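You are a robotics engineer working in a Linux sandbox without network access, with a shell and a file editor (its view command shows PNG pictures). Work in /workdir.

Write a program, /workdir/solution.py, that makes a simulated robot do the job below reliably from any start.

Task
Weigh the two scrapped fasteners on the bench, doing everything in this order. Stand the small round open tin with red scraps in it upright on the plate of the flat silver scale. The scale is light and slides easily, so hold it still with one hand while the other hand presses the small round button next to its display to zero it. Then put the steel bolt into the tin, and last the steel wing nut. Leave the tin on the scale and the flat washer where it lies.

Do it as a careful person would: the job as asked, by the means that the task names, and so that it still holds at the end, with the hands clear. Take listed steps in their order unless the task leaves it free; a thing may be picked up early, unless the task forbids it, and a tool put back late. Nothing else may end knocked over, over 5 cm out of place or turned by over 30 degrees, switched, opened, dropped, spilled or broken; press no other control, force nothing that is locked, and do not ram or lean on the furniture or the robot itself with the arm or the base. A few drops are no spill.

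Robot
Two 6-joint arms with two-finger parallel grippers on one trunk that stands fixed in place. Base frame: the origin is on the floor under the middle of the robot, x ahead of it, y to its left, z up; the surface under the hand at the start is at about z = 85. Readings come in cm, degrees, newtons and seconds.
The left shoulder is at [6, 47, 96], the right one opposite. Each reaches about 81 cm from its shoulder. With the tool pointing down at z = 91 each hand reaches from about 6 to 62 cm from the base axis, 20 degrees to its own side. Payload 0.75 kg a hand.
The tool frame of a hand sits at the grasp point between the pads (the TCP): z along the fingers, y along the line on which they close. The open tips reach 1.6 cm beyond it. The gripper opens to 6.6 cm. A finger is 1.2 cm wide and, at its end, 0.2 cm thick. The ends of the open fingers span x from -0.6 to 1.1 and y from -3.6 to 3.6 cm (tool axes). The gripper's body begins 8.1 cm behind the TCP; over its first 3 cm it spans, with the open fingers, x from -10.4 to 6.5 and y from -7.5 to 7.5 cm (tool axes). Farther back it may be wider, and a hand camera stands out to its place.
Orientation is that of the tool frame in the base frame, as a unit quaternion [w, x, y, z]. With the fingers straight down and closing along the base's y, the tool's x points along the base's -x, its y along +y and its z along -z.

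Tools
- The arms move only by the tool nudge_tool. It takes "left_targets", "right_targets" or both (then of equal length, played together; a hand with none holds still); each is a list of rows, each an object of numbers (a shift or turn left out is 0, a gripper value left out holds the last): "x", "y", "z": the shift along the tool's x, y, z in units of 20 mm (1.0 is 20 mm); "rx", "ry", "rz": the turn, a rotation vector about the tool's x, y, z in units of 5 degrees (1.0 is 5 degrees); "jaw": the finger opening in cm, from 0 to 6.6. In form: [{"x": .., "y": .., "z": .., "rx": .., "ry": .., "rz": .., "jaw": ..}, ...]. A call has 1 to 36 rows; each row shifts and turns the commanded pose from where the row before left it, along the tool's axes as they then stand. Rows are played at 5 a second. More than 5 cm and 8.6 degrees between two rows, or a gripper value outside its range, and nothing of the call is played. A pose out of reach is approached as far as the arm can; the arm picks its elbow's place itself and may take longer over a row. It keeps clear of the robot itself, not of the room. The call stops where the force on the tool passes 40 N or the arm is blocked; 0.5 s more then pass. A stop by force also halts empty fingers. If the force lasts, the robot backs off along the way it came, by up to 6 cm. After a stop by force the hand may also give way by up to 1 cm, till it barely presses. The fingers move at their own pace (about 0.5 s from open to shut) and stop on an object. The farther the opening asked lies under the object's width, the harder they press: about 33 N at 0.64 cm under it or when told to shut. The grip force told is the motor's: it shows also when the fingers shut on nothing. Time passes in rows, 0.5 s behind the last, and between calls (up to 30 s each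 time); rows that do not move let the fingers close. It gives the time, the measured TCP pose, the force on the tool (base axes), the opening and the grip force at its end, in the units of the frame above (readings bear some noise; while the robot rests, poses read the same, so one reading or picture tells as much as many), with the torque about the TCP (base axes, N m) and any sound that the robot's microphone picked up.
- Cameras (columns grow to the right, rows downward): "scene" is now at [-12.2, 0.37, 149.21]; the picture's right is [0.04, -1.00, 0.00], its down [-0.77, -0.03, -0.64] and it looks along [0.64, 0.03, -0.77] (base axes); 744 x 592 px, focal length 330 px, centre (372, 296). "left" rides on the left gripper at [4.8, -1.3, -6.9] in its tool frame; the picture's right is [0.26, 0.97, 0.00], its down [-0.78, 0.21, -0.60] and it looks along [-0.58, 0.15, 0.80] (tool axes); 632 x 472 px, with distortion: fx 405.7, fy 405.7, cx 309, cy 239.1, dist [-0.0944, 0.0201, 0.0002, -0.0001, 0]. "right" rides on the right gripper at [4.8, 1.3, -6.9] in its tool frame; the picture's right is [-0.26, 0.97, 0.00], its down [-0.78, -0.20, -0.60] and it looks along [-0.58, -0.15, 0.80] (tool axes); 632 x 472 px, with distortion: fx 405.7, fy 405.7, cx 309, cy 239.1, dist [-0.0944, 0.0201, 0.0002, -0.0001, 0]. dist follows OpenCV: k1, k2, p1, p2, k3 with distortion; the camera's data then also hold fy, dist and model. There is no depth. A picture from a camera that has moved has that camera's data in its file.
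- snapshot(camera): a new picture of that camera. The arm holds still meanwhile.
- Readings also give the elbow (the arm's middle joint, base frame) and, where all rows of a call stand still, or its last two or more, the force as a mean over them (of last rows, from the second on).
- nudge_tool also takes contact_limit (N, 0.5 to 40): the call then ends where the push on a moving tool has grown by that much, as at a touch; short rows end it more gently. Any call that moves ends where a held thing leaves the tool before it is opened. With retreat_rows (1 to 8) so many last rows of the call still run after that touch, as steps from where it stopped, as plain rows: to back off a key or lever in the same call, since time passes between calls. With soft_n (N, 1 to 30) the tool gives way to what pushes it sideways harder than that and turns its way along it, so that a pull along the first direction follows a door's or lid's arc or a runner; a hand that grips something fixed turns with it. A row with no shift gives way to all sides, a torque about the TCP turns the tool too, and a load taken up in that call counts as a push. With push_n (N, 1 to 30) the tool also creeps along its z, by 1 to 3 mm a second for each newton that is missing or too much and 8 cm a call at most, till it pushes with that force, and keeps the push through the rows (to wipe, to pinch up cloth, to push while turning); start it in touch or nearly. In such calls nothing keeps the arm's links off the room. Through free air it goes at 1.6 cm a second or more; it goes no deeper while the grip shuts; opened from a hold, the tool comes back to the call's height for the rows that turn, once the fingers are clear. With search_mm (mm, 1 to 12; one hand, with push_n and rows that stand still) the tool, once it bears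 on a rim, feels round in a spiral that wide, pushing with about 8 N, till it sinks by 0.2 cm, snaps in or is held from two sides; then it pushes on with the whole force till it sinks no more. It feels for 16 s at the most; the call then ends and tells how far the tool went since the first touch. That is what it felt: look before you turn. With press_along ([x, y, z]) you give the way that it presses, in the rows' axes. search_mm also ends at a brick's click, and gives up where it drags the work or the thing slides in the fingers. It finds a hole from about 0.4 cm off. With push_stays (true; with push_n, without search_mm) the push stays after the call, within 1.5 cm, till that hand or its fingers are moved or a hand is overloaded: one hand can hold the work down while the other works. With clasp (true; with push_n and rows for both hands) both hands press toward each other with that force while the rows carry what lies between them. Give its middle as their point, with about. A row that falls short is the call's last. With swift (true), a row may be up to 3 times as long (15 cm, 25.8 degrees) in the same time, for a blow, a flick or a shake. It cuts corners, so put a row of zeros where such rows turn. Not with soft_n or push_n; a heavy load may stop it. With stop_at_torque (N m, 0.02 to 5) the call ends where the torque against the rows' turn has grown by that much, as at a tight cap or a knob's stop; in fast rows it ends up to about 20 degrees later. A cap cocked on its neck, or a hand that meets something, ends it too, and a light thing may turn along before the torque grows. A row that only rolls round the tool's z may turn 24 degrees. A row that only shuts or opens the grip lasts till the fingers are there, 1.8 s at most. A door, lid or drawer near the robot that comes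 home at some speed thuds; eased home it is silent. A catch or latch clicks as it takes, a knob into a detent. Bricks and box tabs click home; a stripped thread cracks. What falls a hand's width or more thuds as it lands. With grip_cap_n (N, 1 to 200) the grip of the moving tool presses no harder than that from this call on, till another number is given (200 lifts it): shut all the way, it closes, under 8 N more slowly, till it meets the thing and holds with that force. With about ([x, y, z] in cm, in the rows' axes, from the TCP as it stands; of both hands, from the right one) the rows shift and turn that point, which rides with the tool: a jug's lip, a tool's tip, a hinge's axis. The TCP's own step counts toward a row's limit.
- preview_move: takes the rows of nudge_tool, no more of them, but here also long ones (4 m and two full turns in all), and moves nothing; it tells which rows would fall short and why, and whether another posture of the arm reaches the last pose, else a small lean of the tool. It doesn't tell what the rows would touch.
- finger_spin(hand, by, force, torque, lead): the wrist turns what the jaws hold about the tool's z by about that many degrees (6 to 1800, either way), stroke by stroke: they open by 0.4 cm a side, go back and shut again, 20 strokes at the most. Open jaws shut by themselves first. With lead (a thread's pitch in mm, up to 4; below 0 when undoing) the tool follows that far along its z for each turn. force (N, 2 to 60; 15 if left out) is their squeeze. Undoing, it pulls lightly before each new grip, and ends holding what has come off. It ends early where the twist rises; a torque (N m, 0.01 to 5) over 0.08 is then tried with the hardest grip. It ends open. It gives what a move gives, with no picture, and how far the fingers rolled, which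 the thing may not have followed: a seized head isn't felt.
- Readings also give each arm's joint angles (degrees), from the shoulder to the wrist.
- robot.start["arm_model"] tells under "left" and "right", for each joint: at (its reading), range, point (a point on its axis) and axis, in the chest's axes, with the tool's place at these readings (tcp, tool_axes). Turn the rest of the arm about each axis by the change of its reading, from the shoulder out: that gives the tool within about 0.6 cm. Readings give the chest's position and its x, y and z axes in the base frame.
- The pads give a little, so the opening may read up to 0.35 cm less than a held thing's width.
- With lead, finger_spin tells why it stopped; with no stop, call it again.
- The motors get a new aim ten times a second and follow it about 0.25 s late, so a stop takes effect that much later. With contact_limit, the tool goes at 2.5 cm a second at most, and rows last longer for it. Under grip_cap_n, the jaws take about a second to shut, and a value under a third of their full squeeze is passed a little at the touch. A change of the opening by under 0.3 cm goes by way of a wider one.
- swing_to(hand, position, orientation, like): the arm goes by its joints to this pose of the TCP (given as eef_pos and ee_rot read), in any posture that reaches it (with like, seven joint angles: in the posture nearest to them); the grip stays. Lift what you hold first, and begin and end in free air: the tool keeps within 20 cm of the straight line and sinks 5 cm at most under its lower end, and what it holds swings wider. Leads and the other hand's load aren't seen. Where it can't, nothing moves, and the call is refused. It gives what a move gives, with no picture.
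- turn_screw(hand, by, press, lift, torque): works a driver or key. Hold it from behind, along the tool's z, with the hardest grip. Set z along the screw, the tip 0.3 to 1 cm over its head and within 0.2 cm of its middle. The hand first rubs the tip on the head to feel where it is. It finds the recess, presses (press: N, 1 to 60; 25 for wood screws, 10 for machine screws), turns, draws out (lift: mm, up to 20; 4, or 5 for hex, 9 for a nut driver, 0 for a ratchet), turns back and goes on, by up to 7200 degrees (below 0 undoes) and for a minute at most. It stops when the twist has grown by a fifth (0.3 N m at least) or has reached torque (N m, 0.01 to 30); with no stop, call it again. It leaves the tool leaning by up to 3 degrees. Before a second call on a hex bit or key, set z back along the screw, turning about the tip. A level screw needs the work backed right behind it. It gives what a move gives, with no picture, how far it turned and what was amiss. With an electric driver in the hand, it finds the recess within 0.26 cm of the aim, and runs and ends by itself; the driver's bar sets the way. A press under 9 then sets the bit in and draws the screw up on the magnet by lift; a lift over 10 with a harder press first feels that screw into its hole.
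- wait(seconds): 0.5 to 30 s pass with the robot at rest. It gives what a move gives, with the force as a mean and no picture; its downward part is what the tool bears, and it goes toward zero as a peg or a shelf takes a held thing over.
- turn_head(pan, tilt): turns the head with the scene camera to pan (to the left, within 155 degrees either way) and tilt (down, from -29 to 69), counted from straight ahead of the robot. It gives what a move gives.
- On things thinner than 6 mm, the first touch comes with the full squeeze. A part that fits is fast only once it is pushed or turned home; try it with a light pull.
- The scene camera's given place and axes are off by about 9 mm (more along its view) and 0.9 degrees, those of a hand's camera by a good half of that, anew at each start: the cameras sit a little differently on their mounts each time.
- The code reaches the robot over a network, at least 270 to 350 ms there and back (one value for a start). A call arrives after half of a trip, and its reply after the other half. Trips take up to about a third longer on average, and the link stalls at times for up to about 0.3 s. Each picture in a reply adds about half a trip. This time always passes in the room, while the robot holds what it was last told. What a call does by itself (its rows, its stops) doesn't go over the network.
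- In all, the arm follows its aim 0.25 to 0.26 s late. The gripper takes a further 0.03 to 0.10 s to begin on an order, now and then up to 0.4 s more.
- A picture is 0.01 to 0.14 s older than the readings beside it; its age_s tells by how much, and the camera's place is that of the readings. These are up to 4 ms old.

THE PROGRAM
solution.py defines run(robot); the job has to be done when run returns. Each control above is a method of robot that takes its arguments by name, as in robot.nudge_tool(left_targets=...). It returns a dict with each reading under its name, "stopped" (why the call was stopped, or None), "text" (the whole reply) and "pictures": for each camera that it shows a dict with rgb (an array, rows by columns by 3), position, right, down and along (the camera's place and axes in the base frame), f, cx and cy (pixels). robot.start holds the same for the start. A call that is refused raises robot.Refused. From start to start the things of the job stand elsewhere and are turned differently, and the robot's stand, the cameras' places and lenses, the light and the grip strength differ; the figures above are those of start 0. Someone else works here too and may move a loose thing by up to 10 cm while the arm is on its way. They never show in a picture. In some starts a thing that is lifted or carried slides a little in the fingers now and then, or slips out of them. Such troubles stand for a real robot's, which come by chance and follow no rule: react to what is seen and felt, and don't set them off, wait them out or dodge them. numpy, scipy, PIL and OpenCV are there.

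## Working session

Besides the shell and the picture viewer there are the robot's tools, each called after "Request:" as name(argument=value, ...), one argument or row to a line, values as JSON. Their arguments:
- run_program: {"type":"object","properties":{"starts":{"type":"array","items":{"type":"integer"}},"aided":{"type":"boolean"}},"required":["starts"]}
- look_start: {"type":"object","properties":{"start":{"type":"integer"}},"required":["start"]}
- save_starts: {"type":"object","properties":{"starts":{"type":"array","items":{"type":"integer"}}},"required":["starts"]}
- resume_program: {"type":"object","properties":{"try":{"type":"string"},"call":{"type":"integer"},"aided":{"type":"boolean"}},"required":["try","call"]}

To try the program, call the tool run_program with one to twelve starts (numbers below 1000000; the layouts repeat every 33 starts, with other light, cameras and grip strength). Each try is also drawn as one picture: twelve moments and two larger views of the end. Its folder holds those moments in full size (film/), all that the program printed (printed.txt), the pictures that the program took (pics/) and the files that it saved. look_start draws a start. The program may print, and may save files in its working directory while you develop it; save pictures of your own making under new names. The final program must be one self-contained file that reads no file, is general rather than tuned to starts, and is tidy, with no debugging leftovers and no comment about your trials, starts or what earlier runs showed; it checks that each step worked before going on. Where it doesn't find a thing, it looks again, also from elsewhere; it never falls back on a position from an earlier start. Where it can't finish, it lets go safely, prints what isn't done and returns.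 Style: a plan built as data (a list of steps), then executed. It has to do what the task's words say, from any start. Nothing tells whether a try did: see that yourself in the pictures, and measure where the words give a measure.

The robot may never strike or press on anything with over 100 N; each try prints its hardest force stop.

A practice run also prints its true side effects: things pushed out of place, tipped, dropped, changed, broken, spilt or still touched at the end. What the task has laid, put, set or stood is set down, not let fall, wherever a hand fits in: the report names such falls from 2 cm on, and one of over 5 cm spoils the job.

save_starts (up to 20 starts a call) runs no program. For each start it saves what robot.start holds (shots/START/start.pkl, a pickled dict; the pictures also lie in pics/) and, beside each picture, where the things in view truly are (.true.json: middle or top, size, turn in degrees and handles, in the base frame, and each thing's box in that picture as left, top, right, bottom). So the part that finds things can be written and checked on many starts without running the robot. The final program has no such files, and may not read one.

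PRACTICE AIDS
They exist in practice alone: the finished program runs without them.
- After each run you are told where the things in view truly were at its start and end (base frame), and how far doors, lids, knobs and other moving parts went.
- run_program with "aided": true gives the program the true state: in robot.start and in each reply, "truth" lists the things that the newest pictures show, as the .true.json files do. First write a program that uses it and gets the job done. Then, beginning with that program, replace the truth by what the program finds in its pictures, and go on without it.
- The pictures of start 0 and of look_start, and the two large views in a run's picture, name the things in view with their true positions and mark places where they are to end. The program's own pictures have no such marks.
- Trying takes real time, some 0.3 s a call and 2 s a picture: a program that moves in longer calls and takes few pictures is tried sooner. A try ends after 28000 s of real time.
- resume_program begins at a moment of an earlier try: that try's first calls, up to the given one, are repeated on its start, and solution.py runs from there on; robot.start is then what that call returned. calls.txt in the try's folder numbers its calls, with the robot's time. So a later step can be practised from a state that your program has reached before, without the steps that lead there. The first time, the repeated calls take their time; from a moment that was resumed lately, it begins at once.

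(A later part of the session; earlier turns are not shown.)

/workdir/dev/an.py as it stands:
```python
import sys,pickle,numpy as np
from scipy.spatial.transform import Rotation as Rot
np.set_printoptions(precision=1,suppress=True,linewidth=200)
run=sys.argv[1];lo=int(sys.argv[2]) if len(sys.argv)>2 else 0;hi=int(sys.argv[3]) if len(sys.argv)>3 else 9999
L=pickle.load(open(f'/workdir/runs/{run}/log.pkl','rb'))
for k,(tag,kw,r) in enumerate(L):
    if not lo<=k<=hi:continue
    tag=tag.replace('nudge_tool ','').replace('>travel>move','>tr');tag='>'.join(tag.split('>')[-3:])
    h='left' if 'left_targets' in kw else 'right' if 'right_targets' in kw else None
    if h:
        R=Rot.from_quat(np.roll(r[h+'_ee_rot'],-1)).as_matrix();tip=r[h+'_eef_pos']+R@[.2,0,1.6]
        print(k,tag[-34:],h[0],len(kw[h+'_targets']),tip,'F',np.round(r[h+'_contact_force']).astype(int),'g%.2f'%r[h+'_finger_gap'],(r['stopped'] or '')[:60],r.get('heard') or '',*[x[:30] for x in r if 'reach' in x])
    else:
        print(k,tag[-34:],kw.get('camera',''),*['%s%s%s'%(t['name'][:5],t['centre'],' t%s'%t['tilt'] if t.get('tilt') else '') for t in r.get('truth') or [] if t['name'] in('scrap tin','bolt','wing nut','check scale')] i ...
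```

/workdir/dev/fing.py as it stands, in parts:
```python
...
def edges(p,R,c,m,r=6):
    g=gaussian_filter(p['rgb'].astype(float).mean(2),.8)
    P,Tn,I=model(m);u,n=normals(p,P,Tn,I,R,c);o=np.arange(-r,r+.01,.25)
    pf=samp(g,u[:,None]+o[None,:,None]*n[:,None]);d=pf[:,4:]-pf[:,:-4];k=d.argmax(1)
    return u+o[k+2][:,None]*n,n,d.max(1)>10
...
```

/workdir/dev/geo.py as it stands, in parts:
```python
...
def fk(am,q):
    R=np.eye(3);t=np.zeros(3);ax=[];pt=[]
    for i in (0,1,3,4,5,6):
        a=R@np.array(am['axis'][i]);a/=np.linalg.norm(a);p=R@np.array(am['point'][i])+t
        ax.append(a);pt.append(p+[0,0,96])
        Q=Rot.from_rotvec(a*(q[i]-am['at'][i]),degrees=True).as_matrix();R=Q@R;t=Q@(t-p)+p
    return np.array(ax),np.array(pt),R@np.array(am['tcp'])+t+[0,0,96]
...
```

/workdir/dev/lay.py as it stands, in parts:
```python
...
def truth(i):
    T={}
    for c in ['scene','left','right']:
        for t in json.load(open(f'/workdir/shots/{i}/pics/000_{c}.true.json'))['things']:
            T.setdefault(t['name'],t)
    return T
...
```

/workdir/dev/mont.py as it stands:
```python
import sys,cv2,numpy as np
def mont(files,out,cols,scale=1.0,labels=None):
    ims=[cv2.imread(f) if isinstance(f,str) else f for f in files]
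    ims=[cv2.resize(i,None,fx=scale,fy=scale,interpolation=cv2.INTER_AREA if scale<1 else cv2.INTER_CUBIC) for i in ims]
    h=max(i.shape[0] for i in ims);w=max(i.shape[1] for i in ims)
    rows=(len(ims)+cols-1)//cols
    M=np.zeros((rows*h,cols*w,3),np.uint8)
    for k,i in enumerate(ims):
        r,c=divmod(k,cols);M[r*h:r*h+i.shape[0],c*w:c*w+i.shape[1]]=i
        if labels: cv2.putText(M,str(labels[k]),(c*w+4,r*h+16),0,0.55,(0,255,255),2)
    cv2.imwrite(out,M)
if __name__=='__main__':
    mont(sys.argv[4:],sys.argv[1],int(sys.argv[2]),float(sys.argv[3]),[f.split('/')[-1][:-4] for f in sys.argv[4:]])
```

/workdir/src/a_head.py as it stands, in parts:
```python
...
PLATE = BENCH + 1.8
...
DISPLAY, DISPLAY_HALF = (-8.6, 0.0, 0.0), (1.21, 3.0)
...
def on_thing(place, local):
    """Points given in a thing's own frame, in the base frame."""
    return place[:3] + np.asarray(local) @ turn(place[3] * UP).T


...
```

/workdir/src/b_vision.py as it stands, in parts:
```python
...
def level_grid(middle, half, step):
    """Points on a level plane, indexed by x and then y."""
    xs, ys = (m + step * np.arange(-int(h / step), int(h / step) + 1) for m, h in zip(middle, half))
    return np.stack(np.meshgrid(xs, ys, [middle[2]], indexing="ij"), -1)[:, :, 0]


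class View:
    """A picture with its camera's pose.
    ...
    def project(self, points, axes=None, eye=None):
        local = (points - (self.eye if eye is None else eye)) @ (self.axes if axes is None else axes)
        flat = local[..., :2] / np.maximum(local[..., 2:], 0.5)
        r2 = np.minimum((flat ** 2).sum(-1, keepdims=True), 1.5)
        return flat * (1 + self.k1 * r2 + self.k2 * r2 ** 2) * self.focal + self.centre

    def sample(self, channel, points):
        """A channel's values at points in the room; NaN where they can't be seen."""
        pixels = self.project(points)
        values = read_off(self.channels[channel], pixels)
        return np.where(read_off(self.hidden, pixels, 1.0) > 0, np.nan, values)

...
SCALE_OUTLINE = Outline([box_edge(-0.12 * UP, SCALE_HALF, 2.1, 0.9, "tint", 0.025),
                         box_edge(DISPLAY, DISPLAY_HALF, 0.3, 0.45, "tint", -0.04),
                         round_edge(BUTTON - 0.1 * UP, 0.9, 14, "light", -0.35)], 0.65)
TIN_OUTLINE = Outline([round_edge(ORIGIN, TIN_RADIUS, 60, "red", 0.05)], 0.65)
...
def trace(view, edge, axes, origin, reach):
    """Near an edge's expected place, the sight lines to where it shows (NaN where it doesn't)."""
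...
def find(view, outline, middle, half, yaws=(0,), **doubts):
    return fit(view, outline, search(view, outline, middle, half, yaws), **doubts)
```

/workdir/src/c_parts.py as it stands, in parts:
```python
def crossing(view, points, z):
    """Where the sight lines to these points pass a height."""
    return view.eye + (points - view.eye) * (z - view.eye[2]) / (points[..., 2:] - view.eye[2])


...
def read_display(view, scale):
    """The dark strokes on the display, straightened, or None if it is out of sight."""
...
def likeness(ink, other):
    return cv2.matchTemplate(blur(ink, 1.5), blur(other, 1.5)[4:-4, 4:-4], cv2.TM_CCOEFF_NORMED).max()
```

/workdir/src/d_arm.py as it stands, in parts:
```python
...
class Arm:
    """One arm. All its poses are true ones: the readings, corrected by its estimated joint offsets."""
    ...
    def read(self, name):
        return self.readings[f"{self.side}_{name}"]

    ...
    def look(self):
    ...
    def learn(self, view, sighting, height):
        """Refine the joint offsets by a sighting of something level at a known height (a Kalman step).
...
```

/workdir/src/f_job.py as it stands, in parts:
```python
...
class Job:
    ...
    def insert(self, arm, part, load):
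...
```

```bash
cd /workdir && ls runs | tail -5; ls runs/008_start41 runs/008_start41/pics | head -90 | tr '\n' ' '; python dev/an.py 008_start41 100 260 | cut -c1-150
```

```text
007_start47
007_start53
007_start55
007_start60
008_start41
runs/008_start41: calls.txt film film.png log.pkl pics printed.txt solution.py  runs/008_start41/pics: 000_left.json 000_left.png 000_right.json 000_right.png 000_scene.json 000_scene.png 005_scene.json 005_scene.png 009_left.json 009_left.png 011_left.json 011_left.png 016_left.json 016_left.png 024_scene.json 024_scene.png 027_left.json 027_left.png 032_left.json 032_left.png 042_scene.json 042_scene.png 056_scene.json 056_scene.png 057_scene.json 057_scene.png 061_right.json 061_right.png 068_left.json 068_left.png 074_left.json 074_left.png 084_right.json 084_right.png 106_right.json 106_right.png 110_scene.json 110_scene.png 113_right.json 113_right.png 119_left.json 119_left.png 125_left.json 125_left.png 136_right.json 136_right.png 157_right.json 157_right.png 160_scene.json 160_scene.png 163_right.json 163_right.png 169_left.json 169_left.png 174_left.json 174_left.png 183_right.json 183_right.png 203_right.json 203_right.png 207_scene.json 207_scene.png 210_right.json 210_right.png 216_left.json 216_left.png 221_left.json 221_left.png 231_right.json 231_right.png 250_right.json 250_right.png 254_scene.json 254_scene.png 256_right.json 256_right.png 261_right.json 261_right.png 276_right.json 276_right.png 100 zero_scale>touch_scale>tr l 2 [22.5  2.9 92. ] F [ 2 -7  3] g0.00  
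101 zero_scale>touch_scale>tr l 1 [22.4  2.9 91.2] F [0 2 4] g0.00  
102 apshot zero_scale>touch_scale>look left scrap[33.7, 2.6, 90.3] check[32.2, 1.8, 85.9] bolt[29.9, -30.9, 85.9] wing [49.8, -21.5, 86.0]
103 zero_scale>touch_scale>move l 3 [22.5  2.2 87.8] F [ 2 -3  7] g0.00  
104 zero_scale>touch_scale>move l 1 [22.3  2.4 87.5] F [ 3 -4  7] g0.00  
105 zero_scale>touch_scale>touch_down l 6 [22.4  2.2 86.5] F [ 1 -2 15] g0.00  
106 zero_scale>touch_scale>touch_down l 6 [22.4  2.2 86.5] F [ 0 -1 12] g0.00  
107 zero_scale>touch_scale>set_jaw r 1 [ 24.9 -51.  108.2] F [4 1 4] g0.00  
108 zero_scale>touch_scale>tr r 14 [ 28.  -11.9  95.9] F [ -8 -11  -2] g0.00  
109 zero_scale>touch_scale>tr r 2 [28.5 -7.6 95.9] F [ -8 -13  -2] g0.00  
110 zero_scale>touch_scale>tr r 2 [28.9 -7.2 91.9] F [2 3 7] g0.00  
111 apshot zero_scale>touch_scale>look right scrap[33.7, 2.6, 90.3] check[32.2, 1.8, 85.9] bolt[29.9, -30.9, 85.9] wing [49.8, -21.5, 86.0]
112 zero_scale>touch_scale>move r 3 [28.3 -7.7 87.8] F [2 2 7] g0.00  
113 zero_scale>touch_scale>move r 1 [27.9 -7.4 87.7] F [0 0 5] g0.00  
114 zero_scale>touch_scale>touch_down r 6 [27.7 -7.4 86.6] F [ 2  2 12] g0.00  click
115 zero_scale>move r 2 [27.2 -7.9 89.1] F [  0  -1 -10] g0.00  
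116 zero_scale>move r 1 [27.7 -7.4 91.4] F [ 0 -1 -9] g0.00  
117 wait zero_scale 
118 zero_scale>park>tr r 2 [27.6 -7.2 96.6] F [  1   0 -10] g0.00  
119 zero_scale>park>tr r 14 [ 25.6 -47.2 107.4] F [ 2  1 -9] g0.00  
120 zero_scale>park>tr r 2 [ 24.9 -50.9 108.1] F [ 3 -2 -6] g0.00  
121 zero_scale>park>set_jaw r 1 [ 25.  -50.9 108.1] F [ 0  2 -8] g6.60  
122 zero_scale>park>tr l 4 [22.   2.4 93.7] F [ 2 -1 -8] g0.00  
123 zero_scale>park>tr l 1 [22.2  2.1 96.6] F [-1  0 -9] g0.00  
124 zero_scale>park>tr l 14 [ 25.5  41.3 106.5] F [ 3 -1 -9] g0.00  
125 zero_scale>park>tr l 4 [ 25.   50.9 108.2] F [ -8  -1 -11] g0.00  
126 zero_scale>park>set_jaw l 1 [ 25.   51.1 108.3] F [-5 -2 -6] g6.56  
127 look_at_display>sight_scale>tr r 14 [ 21.8 -11.6 101.8] F [ -6 -14  -7] g6.60  
128 look_at_display>sight_scale>tr r 3 [ 21.9  -4.5 102.6] F [ -6 -19  -8] g6.60  
129 look_at_display>sight_scale>look right scrap[33.7, 2.6, 90.3] check[32.2, 1.8, 85.9] bolt[29.9, -30.9, 85.9] wing [49.8, -21.5, 86.0]
130 recover>park>tr r 14 [ 25.6 -43.7 107.4] F [9 2 2] g6.60  
131 recover>park>tr r 3 [ 24.9 -50.9 107.9] F [-2  2 -9] g6.60  
132 stand_tin>survey>scene_view scene scrap[33.7, 2.6, 90.3] check[32.2, 1.8, 85.9] bolt[29.9, -30.9, 85.9] wing [49.8, -21.5, 86.0]
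133 zero_scale>sight_scale>tr r 14 [ 21.7 -11.6 101.7] F [ -6 -15  -7] g6.60  
134 zero_scale>sight_scale>tr r 3 [ 22.   -4.2 102.6] F [ -6 -20  -8] g6.60  
135 apshot zero_scale>sight_scale>look right scrap[33.7, 2.6, 90.3] check[32.2, 1.8, 85.9] bolt[29.9, -30.9, 85.9] wing [49.8, -21.5, 86.0]
136 zero_scale>park>tr r 14 [ 25.6 -44.  107.3] F [9 2 3] g6.60  
137 zero_scale>park>tr r 3 [ 25.  -50.8 108.1] F [ -5   2 -10] g6.60  
138 zero_scale>sight_scale>tr l 14 [ 21.6  11.4 101.4] F [-5 14 -6] g6.56  
139 zero_scale>sight_scale>tr l 6 [ 21.4  -4.8 101.1] F [ -8  26 -10] g6.56  
140 apshot zero_scale>sight_scale>look left scrap[33.7, 2.6, 90.3] check[32.2, 1.8, 85.9] bolt[29.9, -30.9, 85.9] wing [49.8, -21.5, 86.0]
141 zero_scale>touch_scale>set_jaw l 1 [ 21.3  -5.  101.1] F [ 3 -6  6] g0.00  
142 zero_scale>touch_scale>tr l 3 [22.4  2.4 95.4] F [  4 -18   0] g0.00  
143 zero_scale>touch_scale>tr l 2 [22.4  2.7 92.2] F [ 0 -5  4] g0.00  
144 zero_scale>touch_scale>tr l 1 [22.4  2.9 90.9] F [0 6 2] g0.00  
145 apshot zero_scale>touch_scale>look left scrap[33.7, 2.6, 90.3] check[32.2, 1.8, 85.9] bolt[29.9, -30.9, 85.9] wing [49.8, -21.5, 86.0]
146 zero_scale>touch_scale>move l 3 [22.4  2.4 87.9] F [ 1 -2  7] g0.00  
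147 zero_scale>touch_scale>touch_down l 6 [22.4  2.2 86.6] F [ 0 -2 14] g0.00  
148 zero_scale>touch_scale>touch_down l 6 [22.4  2.2 86.6] F [ 0 -2 13] g0.00  
149 zero_scale>touch_scale>set_jaw r 1 [ 25.  -51.  108.3] F [ 0  1 -2] g0.00  
150 zero_scale>touch_scale>tr r 14 [ 27.6 -12.1  96. ] F [ -9 -12  -2] g0.00  
151 zero_scale>touch_scale>tr r 2 [28.5 -7.7 96. ] F [ -9 -12  -2] g0.00  
152 zero_scale>touch_scale>tr r 2 [28.9 -7.2 91.7] F [2 2 6] g0.00  
153 apshot zero_scale>touch_scale>look right scrap[33.7, 2.6, 90.3] check[32.2, 1.8, 85.9] bolt[29.9, -30.9, 85.9] wing [49.8, -21.5, 86.0]
154 zero_scale>touch_scale>move r 3 [28.3 -7.5 87.7] F [3 3 8] g0.00  
155 zero_scale>touch_scale>move r 1 [27.8 -7.4 87.4] F [3 4 5] g0.00  
156 zero_scale>touch_scale>touch_down r 6 [27.8 -7.3 86.5] F [ 2 -1 12] g0.00  click
157 zero_scale>move r 2 [27.2 -7.7 89. ] F [-1 -3 -8] g0.00  
158 zero_scale>move r 1 [27.7 -7.2 91.5] F [ 0  0 -8] g0.00  
159 wait zero_scale 
160 zero_scale>park>tr r 2 [27.5 -7.  96.6] F [ 1  0 -9] g0.00  
161 zero_scale>park>tr r 14 [ 25.6 -47.3 107.4] F [ 3  1 -9] g0.00  
162 zero_scale>park>tr r 2 [ 24.9 -50.8 108.4] F [ -5   2 -10] g0.00  
163 zero_scale>park>set_jaw r 1 [ 24.9 -50.9 108.5] F [-5  3 -9] g6.60  
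164 zero_scale>park>tr l 4 [21.8  2.4 93.8] F [ 0  0 -9] g0.00  
165 zero_scale>park>tr l 1 [22.4  2.1 96.7] F [ 1 -3 -8] g0.00  
166 zero_scale>park>tr l 14 [ 25.4  41.3 106. ] F [ 2 -1 -8] g0.00  
167 zero_scale>park>tr l 4 [ 25.   50.9 108.4] F [ -8  -1 -10] g0.00  
168 zero_scale>park>set_jaw l 1 [ 25.   51.1 108.5] F [-5  0 -6] g6.60  
169 look_at_display>sight_scale>tr r 14 [ 21.9 -11.4 101.7] F [ -6 -15  -8] g6.60  
170 look_at_display>sight_scale>tr r 3 [ 21.9  -4.5 102.6] F [ -6 -18  -8] g6.60  
171 look_at_display>sight_scale>look right scrap[33.7, 2.6, 90.3] check[32.2, 1.8, 85.9] bolt[29.9, -30.9, 85.9] wing [49.8, -21.5, 86.0]
172 recover>park>tr r 14 [ 25.5 -44.  107.4] F [ 6  2 -2] g6.60  
173 recover>park>tr r 3 [ 24.9 -50.9 108. ] F [ 0  1 -9] g6.60  
174 stand_tin>survey>scene_view scene scrap[33.7, 2.6, 90.3] check[32.2, 1.8, 85.9] bolt[29.9, -30.9, 85.9] wing [49.8, -21.5, 86.0]
175 zero_scale>sight_scale>tr r 14 [ 21.9 -11.5 101.7] F [ -6 -15  -8] g6.60  
176 zero_scale>sight_scale>tr r 3 [ 21.9  -4.5 102.6] F [ -6 -19  -9] g6.60  
177 apshot zero_scale>sight_scale>look right scrap[33.7, 2.6, 90.3] check[32.2, 1.8, 85.9] bolt[29.9, -30.9, 85.9] wing [49.8, -21.5, 86.0]
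178 zero_scale>park>tr r 14 [ 25.6 -43.9 107.4] F [10  2  5] g6.60  
179 zero_scale>park>tr r 3 [ 24.8 -50.8 107.9] F [ -4   2 -10] g6.60  
180 zero_scale>sight_scale>tr l 14 [ 21.8  11.5 101.5] F [-5 14 -7] g6.60  
181 zero_scale>sight_scale>tr l 6 [ 21.2  -4.9 101.1] F [ -7  27 -11] g6.60  
182 apshot zero_scale>sight_scale>look left scrap[33.7, 2.6, 90.3] check[32.2, 1.8, 85.9] bolt[29.9, -30.9, 85.9] wing [49.8, -21.5, 86.0]
183 zero_scale>touch_scale>set_jaw l 1 [ 21.3  -5.2 101. ] F [  4 -12   8] g0.00  
184 zero_scale>touch_scale>tr l 4 [22.3  2.6 95.4] F [  4 -17   1] g0.00  
185 zero_scale>touch_scale>tr l 2 [22.4  2.9 92. ] F [ 2 -7  3] g0.00  
186 zero_scale>touch_scale>tr l 1 [22.2  3.1 90.9] F [-3 14 -2] g0.00  
187 apshot zero_scale>touch_scale>look left scrap[33.7, 2.6, 90.3] check[32.2, 1.8, 85.9] bolt[29.9, -30.9, 85.9] wing [49.8, -21.5, 86.0]
188 zero_scale>touch_scale>move l 3 [22.5  2.1 87.9] F [ 0 -1  6] g0.00  
189 zero_scale>touch_scale>move l 1 [22.3  2.2 87.7] F [ 1 -3  6] g0.00  
190 zero_scale>touch_scale>touch_down l 6 [22.2  2.  86.6] F [ 1 -3 16] g0.00  
191 zero_scale>touch_scale>touch_down l 6 [22.2  2.  86.6] F [ 0 -1 14] g0.00  
192 zero_scale>touch_scale>set_jaw r 1 [ 24.8 -51.  108.2] F [ 0  2 -3] g0.00  
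193 zero_scale>touch_scale>tr r 14 [ 27.9 -12.   96.1] F [ -9 -12  -2] g0.00  
194 zero_scale>touch_scale>tr r 2 [28.5 -7.7 96. ] F [-10 -14  -4] g0.00  
195 zero_scale>touch_scale>tr r 2 [28.9 -7.1 91.7] F [2 1 7] g0.00  
196 apshot zero_scale>touch_scale>look right scrap[33.7, 2.6, 90.3] check[32.2, 1.8, 85.9] bolt[29.9, -30.9, 85.9] wing [49.8, -21.5, 86.0]
197 zero_scale>touch_scale>move r 3 [28.1 -7.5 87.9] F [2 2 7] g0.00  
198 zero_scale>touch_scale>move r 1 [27.7 -7.5 87.5] F [-6 -8  1] g0.00  
199 zero_scale>touch_scale>touch_down r 6 [27.7 -7.4 86.5] F [ 3  1 13] g0.00  click
200 zero_scale>move r 2 [27.2 -7.6 88.9] F [-1 -3 -9] g0.00  
201 zero_scale>move r 1 [27.5 -7.3 91.5] F [ 0  3 -7] g0.00  
202 wait zero_scale 
203 zero_scale>park>tr r 2 [27.5 -7.3 96.5] F [ 0  0 -8] g0.00  
204 zero_scale>park>tr r 14 [ 25.6 -47.5 107.7] F [ 2  0 -9] g0.00  
205 zero_scale>park>tr r 2 [ 24.9 -50.8 108.1] F [ 0  0 -9] g0.00  
206 zero_scale>park>set_jaw r 1 [ 24.9 -50.9 108.1] F [ 3 -2 -5] g6.60  
207 zero_scale>park>tr l 4 [21.9  2.3 93.6] F [ 1  0 -9] g0.00  
208 zero_scale>park>tr l 1 [22.1  1.8 96.6] F [ 1 -1 -8] g0.00  
209 zero_scale>park>tr l 14 [ 25.3  41.5 106.5] F [ 4 -2 -8] g0.00  
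210 zero_scale>park>tr l 4 [ 25.   51.  108.5] F [ -8  -1 -10] g0.00  
211 zero_scale>park>set_jaw l 1 [ 25.1  51.1 108.5] F [ 0 -2 -2] g6.60  
212 look_at_display>sight_scale>tr r 14 [ 22.  -11.5 101.8] F [ -6 -15  -8] g6.60  
213 look_at_display>sight_scale>tr r 3 [ 21.7  -4.4 102.5] F [ -6 -19  -9] g6.60  
214 look_at_display>sight_scale>look right scrap[33.7, 2.6, 90.3] check[32.2, 1.8, 85.9] bolt[29.9, -30.9, 85.9] wing [49.8, -21.5, 86.0]
215 survey>park>tr r 14 [ 25.7 -43.9 107.4] F [10  2  4] g6.60  
216 survey>park>tr r 3 [ 24.9 -50.7 108.2] F [-4  2 -9] g6.60  
217 stand_tin>survey>scene_view scene scrap[33.7, 2.6, 90.3] check[32.2, 1.8, 85.9] bolt[29.9, -30.9, 85.9] wing [49.8, -21.5, 86.0]
218 put_in_tin>find_fastener>tr r 7 [ 26.  -34.1  97.3] F [ 2 -1  7] g6.60  
219 find_fastener>sight_part>look right scrap[33.7, 2.6, 90.3] check[32.2, 1.8, 85.9] bolt[29.9, -30.9, 85.9] wing [49.8, -21.5, 86.0]
220 put_in_tin>pick_up>set_jaw r 1 [ 25.9 -34.   97.2] F [ 0 -1  6] g3.77  
221 put_in_tin>pick_up>tr r 2 [ 30.  -31.   96.5] F [-10  -7  -3] g3.77  
222 put_in_tin>pick_up>tr r 3 [ 31.2 -30.4  90.4] F [1 3 8] g3.77  
223 put_in_tin>pick_up>tr r 1 [ 30.6 -30.9  89.6] F [6 4 4] g3.77  
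224 pick_up>sight_part>look right scrap[33.7, 2.6, 90.3] check[32.2, 1.8, 85.9] bolt[29.9, -30.9, 85.9] wing [49.8, -21.5, 86.0]
225 put_in_tin>pick_up>move r 3 [ 30.3 -30.9  86.2] F [2 1 7] g3.77  
226 put_in_tin>pick_up>move r 1 [ 30.4 -30.9  85.8] F [0 0 6] g3.77  
227 put_in_tin>pick_up>touch_down r 6 [ 30.5 -30.8  85.1] F [2 1 8] g3.77  
228 put_in_tin>pick_up>touch_down r 6 [ 30.5 -30.8  85. ] F [0 1 4] g3.77  
229 put_in_tin>pick_up>touch_down r 6 [ 30.5 -30.8  85. ] F [-1  0  4] g3.77  
230 pick_up>grip>set_jaw r 1 [ 30.6 -31.   85. ] F [1 0 4] g0.85  
231 put_in_tin>pick_up>move r 2 [ 29.9 -31.3  86.9] F [  0  -1 -11] g0.85  
232 put_in_tin>pick_up>move r 1 [ 30.4 -31.   88. ] F [  0   0 -11] g0.85  
233 put_in_tin>insert>tr r 5 [ 30.2 -30.7  96.5] F [  2  -1 -11] g0.85  
234 put_in_tin>insert>tr r 14 [32.8 -3.5 97.2] F [-12 -21  -7] g0.85  
235 put_in_tin>insert>tr r 4 [33.9  2.8 96.6] F [-11 -22  -6] g0.85  
236 put_in_tin>insert>tr r 1 [33.9  3.  94.9] F [10 19  6] g0.85  
237 put_in_tin>insert>tr r 1 [33.8  3.1 95.3] F [ 2  3 -1] g0.85  
238 insert>sight_tin>look right scrap[33.7, 2.6, 90.3] check[32.2, 1.8, 85.9] bolt[33.5, 2.5, 96.2] t3 wing [49.8, -21.5, 86.0]
239 put_in_tin>insert>move r 1 [33.7  2.9 95.1] F [18 34  7] g0.85  
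240 put_in_tin>insert>move r 1 [33.6  2.8 95.5] F [ 7 12 -3] g0.85  
241 put_in_tin>insert>move r 1 [33.7  2.9 95.8] F [ 3  8 -5] g0.85  
242 put_in_tin>insert>lower r 6 [33.6  2.9 95.9] F [0 1 1] g0.85 stopped in row 1 (right hand): the force on the tool changed 
243 recover>tr r 14 [ 31.2 -24.5  95.7] F [12 12  2] g0.85  
244 recover>tr r 4 [ 31. -31.  96.] F [12  9  1] g0.85  
245 recover>tr r 4 [ 31.  -31.3  89.9] F [2 0 7] g0.85  
246 recover>tr r 1 [ 30.6 -31.3  88.8] F [-5 -4  1] g0.85  
247 recover>move r 2 [ 30.7 -31.   86.9] F [0 2 6] g0.85  
248 recover>touch_down r 6 [ 30.7 -31.   86.2] F [0 3 6] g0.85  
249 recover>touch_down r 6 [ 30.7 -31.   85.5] F [3 2 6] g0.85  
250 recover>touch_down r 6 [ 30.8 -31.   85. ] F [ 2  0 13] g0.85  
251 recover>touch_down r 6 [ 30.8 -31.   85. ] F [ 2  0 15] g0.85  
252 recover>let_go>set_jaw r 1 [ 30.5 -30.5  85. ] F [-4  6 13] g3.26  
253 recover>park>tr r 4 [ 30.1 -31.   95.3] F [ 0 -1 -9] g3.43  
254 recover>park>tr r 1 [ 30.5 -30.6  97. ] F [ 2  0 -8] g3.43  
255 recover>park>tr r 8 [ 25.6 -50.1 108.1] F [ 2  1 -9] g3.43  
256 recover>park>set_jaw r 1 [ 25.5 -50.2 108.2] F [ 1  1 -8] g6.60  
257 survey>park>tr r 1 [ 25.2 -50.9 108.2] F [ 4 -3 -1] g6.60  
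258 stand_tin>survey>scene_view scene scrap[33.7, 2.6, 90.3] check[32.2, 1.8, 85.9] bolt[30.2, -31.2, 85.9] wing [49.8, -21.5, 86.0]
259 look_at_display>sight_scale>tr r 14 [ 21.6 -11.5 101.5] F [ -6 -15  -7] g6.60  
260 look_at_display>sight_scale>tr r 3 [ 21.9  -4.4 102.5] F [ -6 -18  -9] g6.60  
```

```bash
cd /workdir && cat dev/load.py; cat > dev/replay.py <<'E'
"""Replay a logged run through the current src code up to a divergence; collects views. Usage: from replay import *"""
import pickle,glob,numpy as np,cv2
np.set_printoptions(precision=2,suppress=True,linewidth=200)
S={}
for f in sorted(glob.glob('/workdir/src/[a-f]_*.py')): exec(compile(open(f).read(),f,'exec'),S)
globals().update({k:v for k,v in S.items() if not k.startswith('__')})
def load(run): return pickle.load(open(f'/workdir/runs/{run}/log.pkl','rb'))
class Fake:
    class Refused(Exception): pass
    def __init__(s): s.rep=None
    def snapshot(s,camera): return s.rep
def views(run):
    """yield (index, tag, arm or None, view, truth) for every snapshot, with the arms calibrated as the program does"""
    L=load(run);fk=Fake();rd=dict(L[0][2]);arms={s:Arm(fk,rd,s) for s in('left','right')};truth={}
    for k,(tag,kw,r) in enumerate(L):
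        for t in r.get('truth') or []: truth[t['name']]=t
        if tag.startswith('nudge'): rd.update(r)
        if tag.startswith('snapshot'):
            c=kw['camera']
            if c=='scene': yield k,tag,None,View(r['pictures']['scene']),truth;continue
            fk.rep=r;a=arms[c];v=a.look()
            if 'sight_scale' in tag:
                t=truth['check scale'];e=np.r_[t['centre'][:2],PLATE,scale_yaw(t)]
                s=find(v,SCALE_OUTLINE,e,(13,13),e[3]+np.arange(-21,22,3),height_doubt=2.0,tilt_doubt=5.0)
                v.sighting=s
                if s.support>.55: v.scale=a.learn(v,s,PLATE)
            yield k,tag,a,v,truth
def scale_yaw(t): return (t['turn']+90)%180-90
E
python - <<'E'
import pickle
L=pickle.load(open('/workdir/runs/008_start41/log.pkl','rb'))
for t in L[0][2]['truth']: print(t)
E
```

```text
import sys,glob,pickle,time;sys.path.insert(0,'/workdir/dev')
exec(''.join(open(f'/workdir/src/{f}.py').read() for f in('a_head','b_vision','c_parts','d_arm')))
from mont import mont
from geo import show
np.set_printoptions(precision=2,suppress=True,linewidth=200)
class Fake:
    def snapshot(s,camera): return s.r
def replay(run):
    """yield (tag, arm or None, view, truth, rgb) of a collection run"""
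    L=pickle.load(open(f'{run}/log.pkl','rb'));f=Fake();rd=dict(L[0][2]);arms={h:Arm(f,rd,h) for h in('left','right')};T={}
    for tag,kw,r in L:
        for t in r.get('truth') or []:T[t['name']]=t
        if not tag.startswith('snapshot'): rd.update(r);continue
        c=kw['camera'];tag=tag[9:]
        if c=='scene': yield tag,None,View(r['pictures'][c]),T,r['pictures'][c]['rgb'];continue
        f.r=r;a=arms[c];v=a.look()
        if tag=='scale':
            sc=T['check scale'];scale=np.r_[sc['centre'][:2],PLATE,sc['yaw']+90]
            s=fit(v,SCALE_OUTLINE,search(v,SCALE_OUTLINE,scale,(5,5),scale[3]+np.arange(-6,7,3)),2,5);a.scale=a.learn(v,s,PLATE)
        yield tag,a,v,T,r['pictures'][c]['rgb']
def cached(run):
    import os
    fn=f'{run}/views.pkl'
    if not os.path.exists(fn):
        out=[]
        for tag,a,v,T,rgb in replay(run):
            out.append((tag,a and a.side,v.axes,v.eye,v.focal,v.centre,v.k1,v.k2,v.hidden.astype(bool),dict(T),rgb))
        pickle.dump(out,open(fn,'wb'))
    for tag,side,axes,eye,focal,centre,k1,k2,hid,T,rgb in pickle.load(open(fn,'rb')):
        v=View(dict(rgb=rgb,right=axes[:,0],down=axes[:,1],along=axes[:,2],position=eye,f=focal[0],fy=focal[1],cx=centre[0],cy=centre[1],dist=(k1,k2)));v.hidden=hid.astype(np.float32)
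        yield tag,side,v,T,rgb
{'name': 'scrap tin', 'centre': [28.8, 31.1, 88.5], 'size': [9.0, 8.8, 7.0], 'yaw': 160.0, 'tilt': 0, 'foot_top_z': [85.0, 92.0]}
{'name': 'check scale pan', 'top': [33.7, 2.7, 86.8], 'size': [14.6, 14.0], 'yaw': -58.0}
{'name': 'check scale', 'centre': [32.2, 1.8, 85.9], 'size': [17.0, 22.0, 1.8], 'yaw': -58.0, 'tilt': 0, 'foot_top_z': [85.0, 86.8]}
{'name': 'check scale tare button', 'centre': [27.8, -7.4, 86.9], 'handles': [[27.8, -7.4, 87.1]], 'moves': 'slides', 'axis': [0.0, 0.0, -1.0], 'now': -0.0, 'shut_open': [0.0, 0.2]}
{'name': 'bolt', 'centre': [29.9, -30.9, 85.9], 'size': [5.8, 2.0, 1.7], 'yaw': 30.0, 'tilt': 0, 'foot_top_z': [85.0, 86.7]}
{'name': 'wing nut', 'centre': [49.8, -21.5, 86.0], 'size': [3.8, 1.2, 1.9], 'yaw': 50.0, 'tilt': 0, 'foot_top_z': [85.0, 86.9]}
{'name': 'washer', 'centre': [21.3, 20.0, 85.1], 'size': [2.4, 2.4, 0.3], 'yaw': -90.0, 'tilt': 0, 'foot_top_z': [85.0, 85.3]}
{'name': 'used post cap', 'centre': [27.6, 29.4, 86.0], 'size': [2.2, 1.6, 1.2], 'yaw': 160.0, 'tilt': 0, 'foot_top_z': [85.4, 86.6]}
{'name': 'used post cap', 'centre': [28.8, 31.1, 86.0], 'size': [2.2, 1.6, 1.2], 'yaw': 160.0, 'tilt': 0, 'foot_top_z': [85.4, 86.6]}
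{'name': 'used post cap', 'centre': [30.0, 32.8, 86.0], 'size': [2.2, 1.6, 1.2], 'yaw': 160.0, 'tilt': 0, 'foot_top_z': [85.4, 86.6]}
{'name': 'right bench drawer', 'centre': [37.9, 5.0, 71.9], 'handles': [[17.2, 5.0, 74.0]], 'moves': 'slides', 'axis': [-1.0, 0.0, 0.0], 'now': 0.0, 'shut_open': [0.0, 38.0]}
```

```bash
cd /workdir && sed -i "s/^def scale_yaw.*/def scale_yaw(t): return t['yaw']+90/" dev/replay.py && cat > dev/t_disp.py <<'E'
import sys;sys.path.insert(0,'/workdir/dev')
from replay import *
ims=[]
for run in sys.argv[1:]:
  for k,tag,a,v,T in views(run):
    if 'sight_scale' in tag and hasattr(v,'scale'):
        ink=read_display(v,v.scale)
        local = level_grid(DISPLAY, np.add(DISPLAY_HALF, 0.2), 0.04)
        light = np.nan_to_num(v.sample("light", on_thing(v.scale, local)))
        im=np.clip(np.exp(light)-10,0,255)[::-1,::-1]
        if ink is None: print(k,'none');continue
        print(run,k,a.side,'%.2f'%v.sighting.support,'width %.2f'%(np.ptp(np.flatnonzero(ink.max(0) > 0.35)) * 0.04))
        i2=np.zeros_like(im);i2[10:10+ink.shape[0],10:10+ink.shape[1]]=ink[::-1,::-1]*255
        o=np.hstack([im,i2]).astype(np.uint8);cv2.putText(o,str(k),(0,10),0,.4,255);ims.append(o)
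while len(ims)%3: ims.append(ims[0]*0)
cv2.imwrite('/workdir/pics/disp.png',np.vstack([np.hstack(ims[i:i+3]) for i in range(0,len(ims),3)]))
E
python dev/t_disp.py 008_start41
```

```text
008_start41 7 left 0.98 width 2.92
008_start41 50 right 0.87 width 4.12
008_start41 55 left 0.84 width 4.16
008_start41 86 right 0.87 width 2.92
008_start41 92 right 0.86 width 2.92
008_start41 97 left 0.85 width 2.92
008_start41 129 right 0.86 width 2.92
008_start41 135 right 0.88 width 2.88
008_start41 140 left 0.84 width 2.92
008_start41 171 right 0.83 width 2.92
008_start41 177 right 0.87 width 2.88
008_start41 182 left 0.86 width 2.92
008_start41 214 right 0.87 width 2.88
008_start41 261 right 0.87 width 2.88
008_start41 308 right 0.87 width 2.88
008_start41 338 right 0.87 width 4.16
008_start41 383 right 0.88 width 4.16
008_start41 415 right 0.87 width 4.12
```

View /workdir/pics/disp.png

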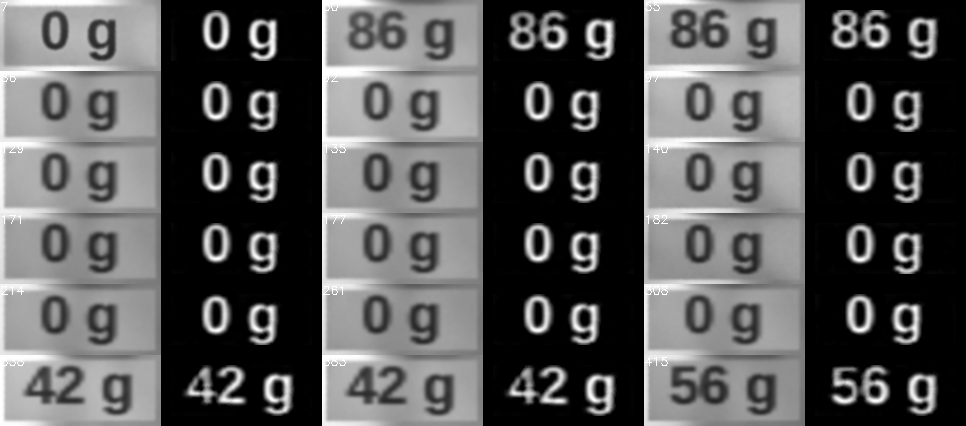

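```bash
cd /workdir && cat > dev/t_tin.py <<'E'
import sys;sys.path.insert(0,'/workdir/dev')
from replay import *
ims=[];inks={}
for run in sys.argv[1:]:
  L=load(run)
  for k,tag,a,v,T in views(run):
    if 'sight_scale' in tag and hasattr(v,'scale'): inks[k]=read_display(v,v.scale)
    if 'sight_tin' in tag:
        t=T['scrap tin'];e=np.r_[t['centre'][:2],t['foot_top_z'][1],0]
        s=find(v,TIN_OUTLINE,e,(4,4),height_doubt=.3,tilt_doubt=.4)
        print(run,k,a.side,s.place-e,'%.2f'%s.support)
        im=L[k][2]['pictures'][a.side]['rgb'][...,::-1].copy()
        for p in v.project(on_thing(s.place,TIN_OUTLINE.edges[0].points)): cv2.circle(im,tuple(int(x) for x in p),3,(0,255,0),-1)
        cv2.putText(im,str(k),(0,30),0,1,(255,0,255),2);ims.append(cv2.resize(im,None,fx=.6,fy=.6,interpolation=cv2.INTER_AREA))
ims=ims[:9]
while len(ims)%3: ims.append(ims[0]*0)
cv2.imwrite('/workdir/pics/tin.png',np.vstack([np.hstack(ims[i:i+3]) for i in range(0,len(ims),3)]))
if '008_start41' in sys.argv:
  for a,b in((86,129),(86,97),(338,383),(383,415),(50,415),(50,338),(86,338),(7,86)): print(a,b,'%.2f'%likeness(inks[a],inks[b]))
E
python dev/t_tin.py 008_start41
```

```text
008_start41 9 left [-0.29 -0.86  0.03  5.64] 0.92
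008_start41 13 left [ 0.13 -0.83 -0.08  0.96] 0.44
008_start41 22 left [-0.24 -0.82  0.02 -3.94] 0.85
008_start41 26 left [ 0.16 -0.79 -0.01 -1.85] 0.51
008_start41 238 right [-0.74  0.53  0.02 -5.32] 0.85
008_start41 282 right [-0.73  0.54 -0.03 -3.96] 0.89
008_start41 329 right [-0.75  0.45 -0.    0.33] 0.83
008_start41 363 right [-0.55  0.53  0.01  1.69] 0.69
008_start41 402 right [-0.63  0.44  0.04  1.54] 0.80
86 129 1.00
86 97 0.99
338 383 1.00
383 415 0.70
50 415 0.95
50 338 0.75
86 338 0.23
7 86 0.99
```

View /workdir/pics/tin.png

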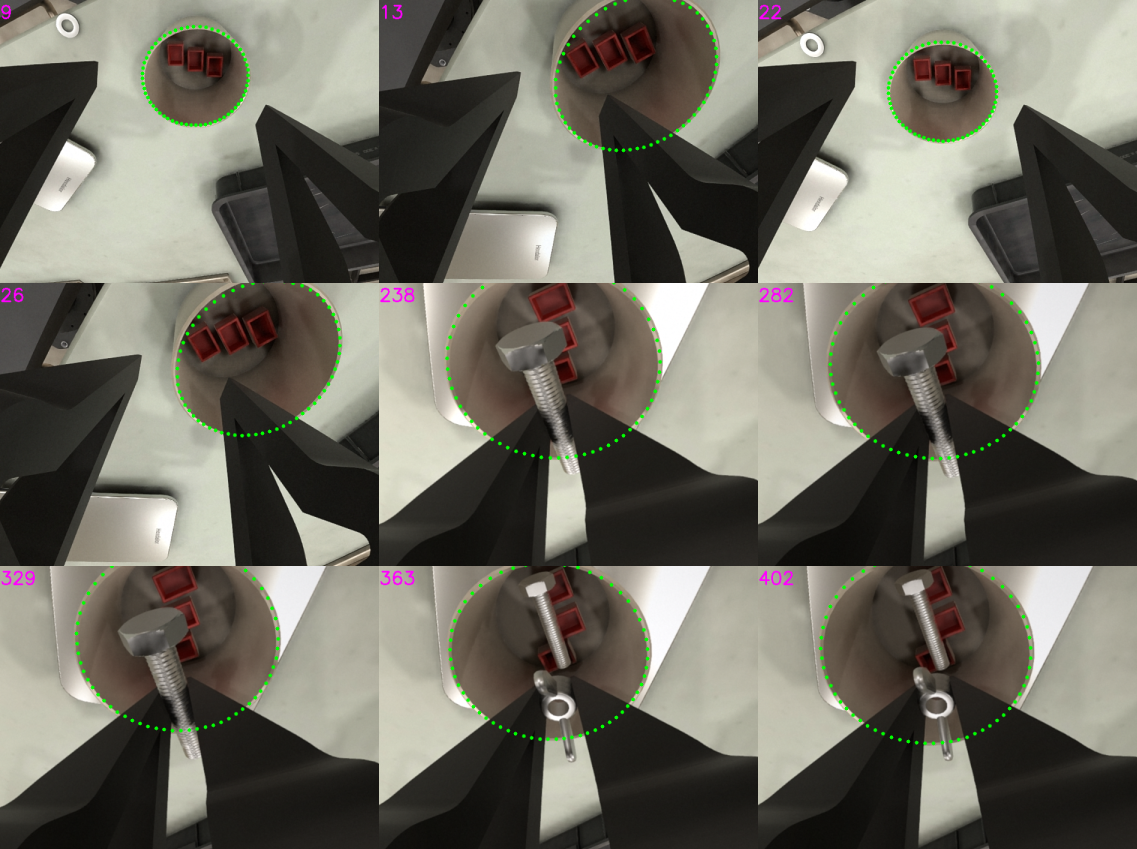

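```bash
cd /workdir && cat > dev/t_tin2.py <<'E'
import sys;sys.path.insert(0,'/workdir/dev')
from replay import *
run=sys.argv[1];ks=[int(x) for x in sys.argv[2:]];L=load(run);ims=[]
for k,tag,a,v,T in views(run):
    if k in ks:
        t=T['scrap tin'];e=np.r_[t['centre'][:2],t['foot_top_z'][1],0]
        s=find(v,TIN_OUTLINE,e,(4,4),height_doubt=.3,tilt_doubt=.4)
        g=level_grid(s.place[:3],(6,6),.03)
        px=v.project(g).astype(np.float32)
        im=cv2.remap(L[k][2]['pictures'][a.side]['rgb'][...,::-1],px[...,0],px[...,1],cv2.INTER_LINEAR)
        red=np.clip(np.nan_to_num(v.sample('red',g))*800+100,0,255).astype(np.uint8);red=np.dstack([red]*3)
        rays=trace(v,TIN_OUTLINE.edges[0],np.eye(3),s.place[:3],.4)
        P=crossing(v,v.eye+rays,s.place[2])
        for o in(im,red):
            cv2.circle(o,(200,200),int(4.4/.03),(255,255,0),1)
            for p in P[np.isfinite(P[:,0])]: cv2.circle(o,(int((p[1]-s.place[1])/.03+200),int((p[0]-s.place[0])/.03+200)),2,(0,0,255),-1)
        ims.append(np.vstack([im,red]));print(k,s.place-e,s.support)
    if k>max(ks):break
cv2.imwrite('/workdir/pics/tin.png',np.hstack(ims))
E
python dev/t_tin2.py 008_start41 9 13 238
```

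```text
9 [-0.29 -0.86  0.03  5.64] 0.9166666666666666
13 [ 0.13 -0.83 -0.08  0.96] 0.4418604651162791
238 [-0.74  0.53  0.02 -5.32] 0.8529411764705882
```

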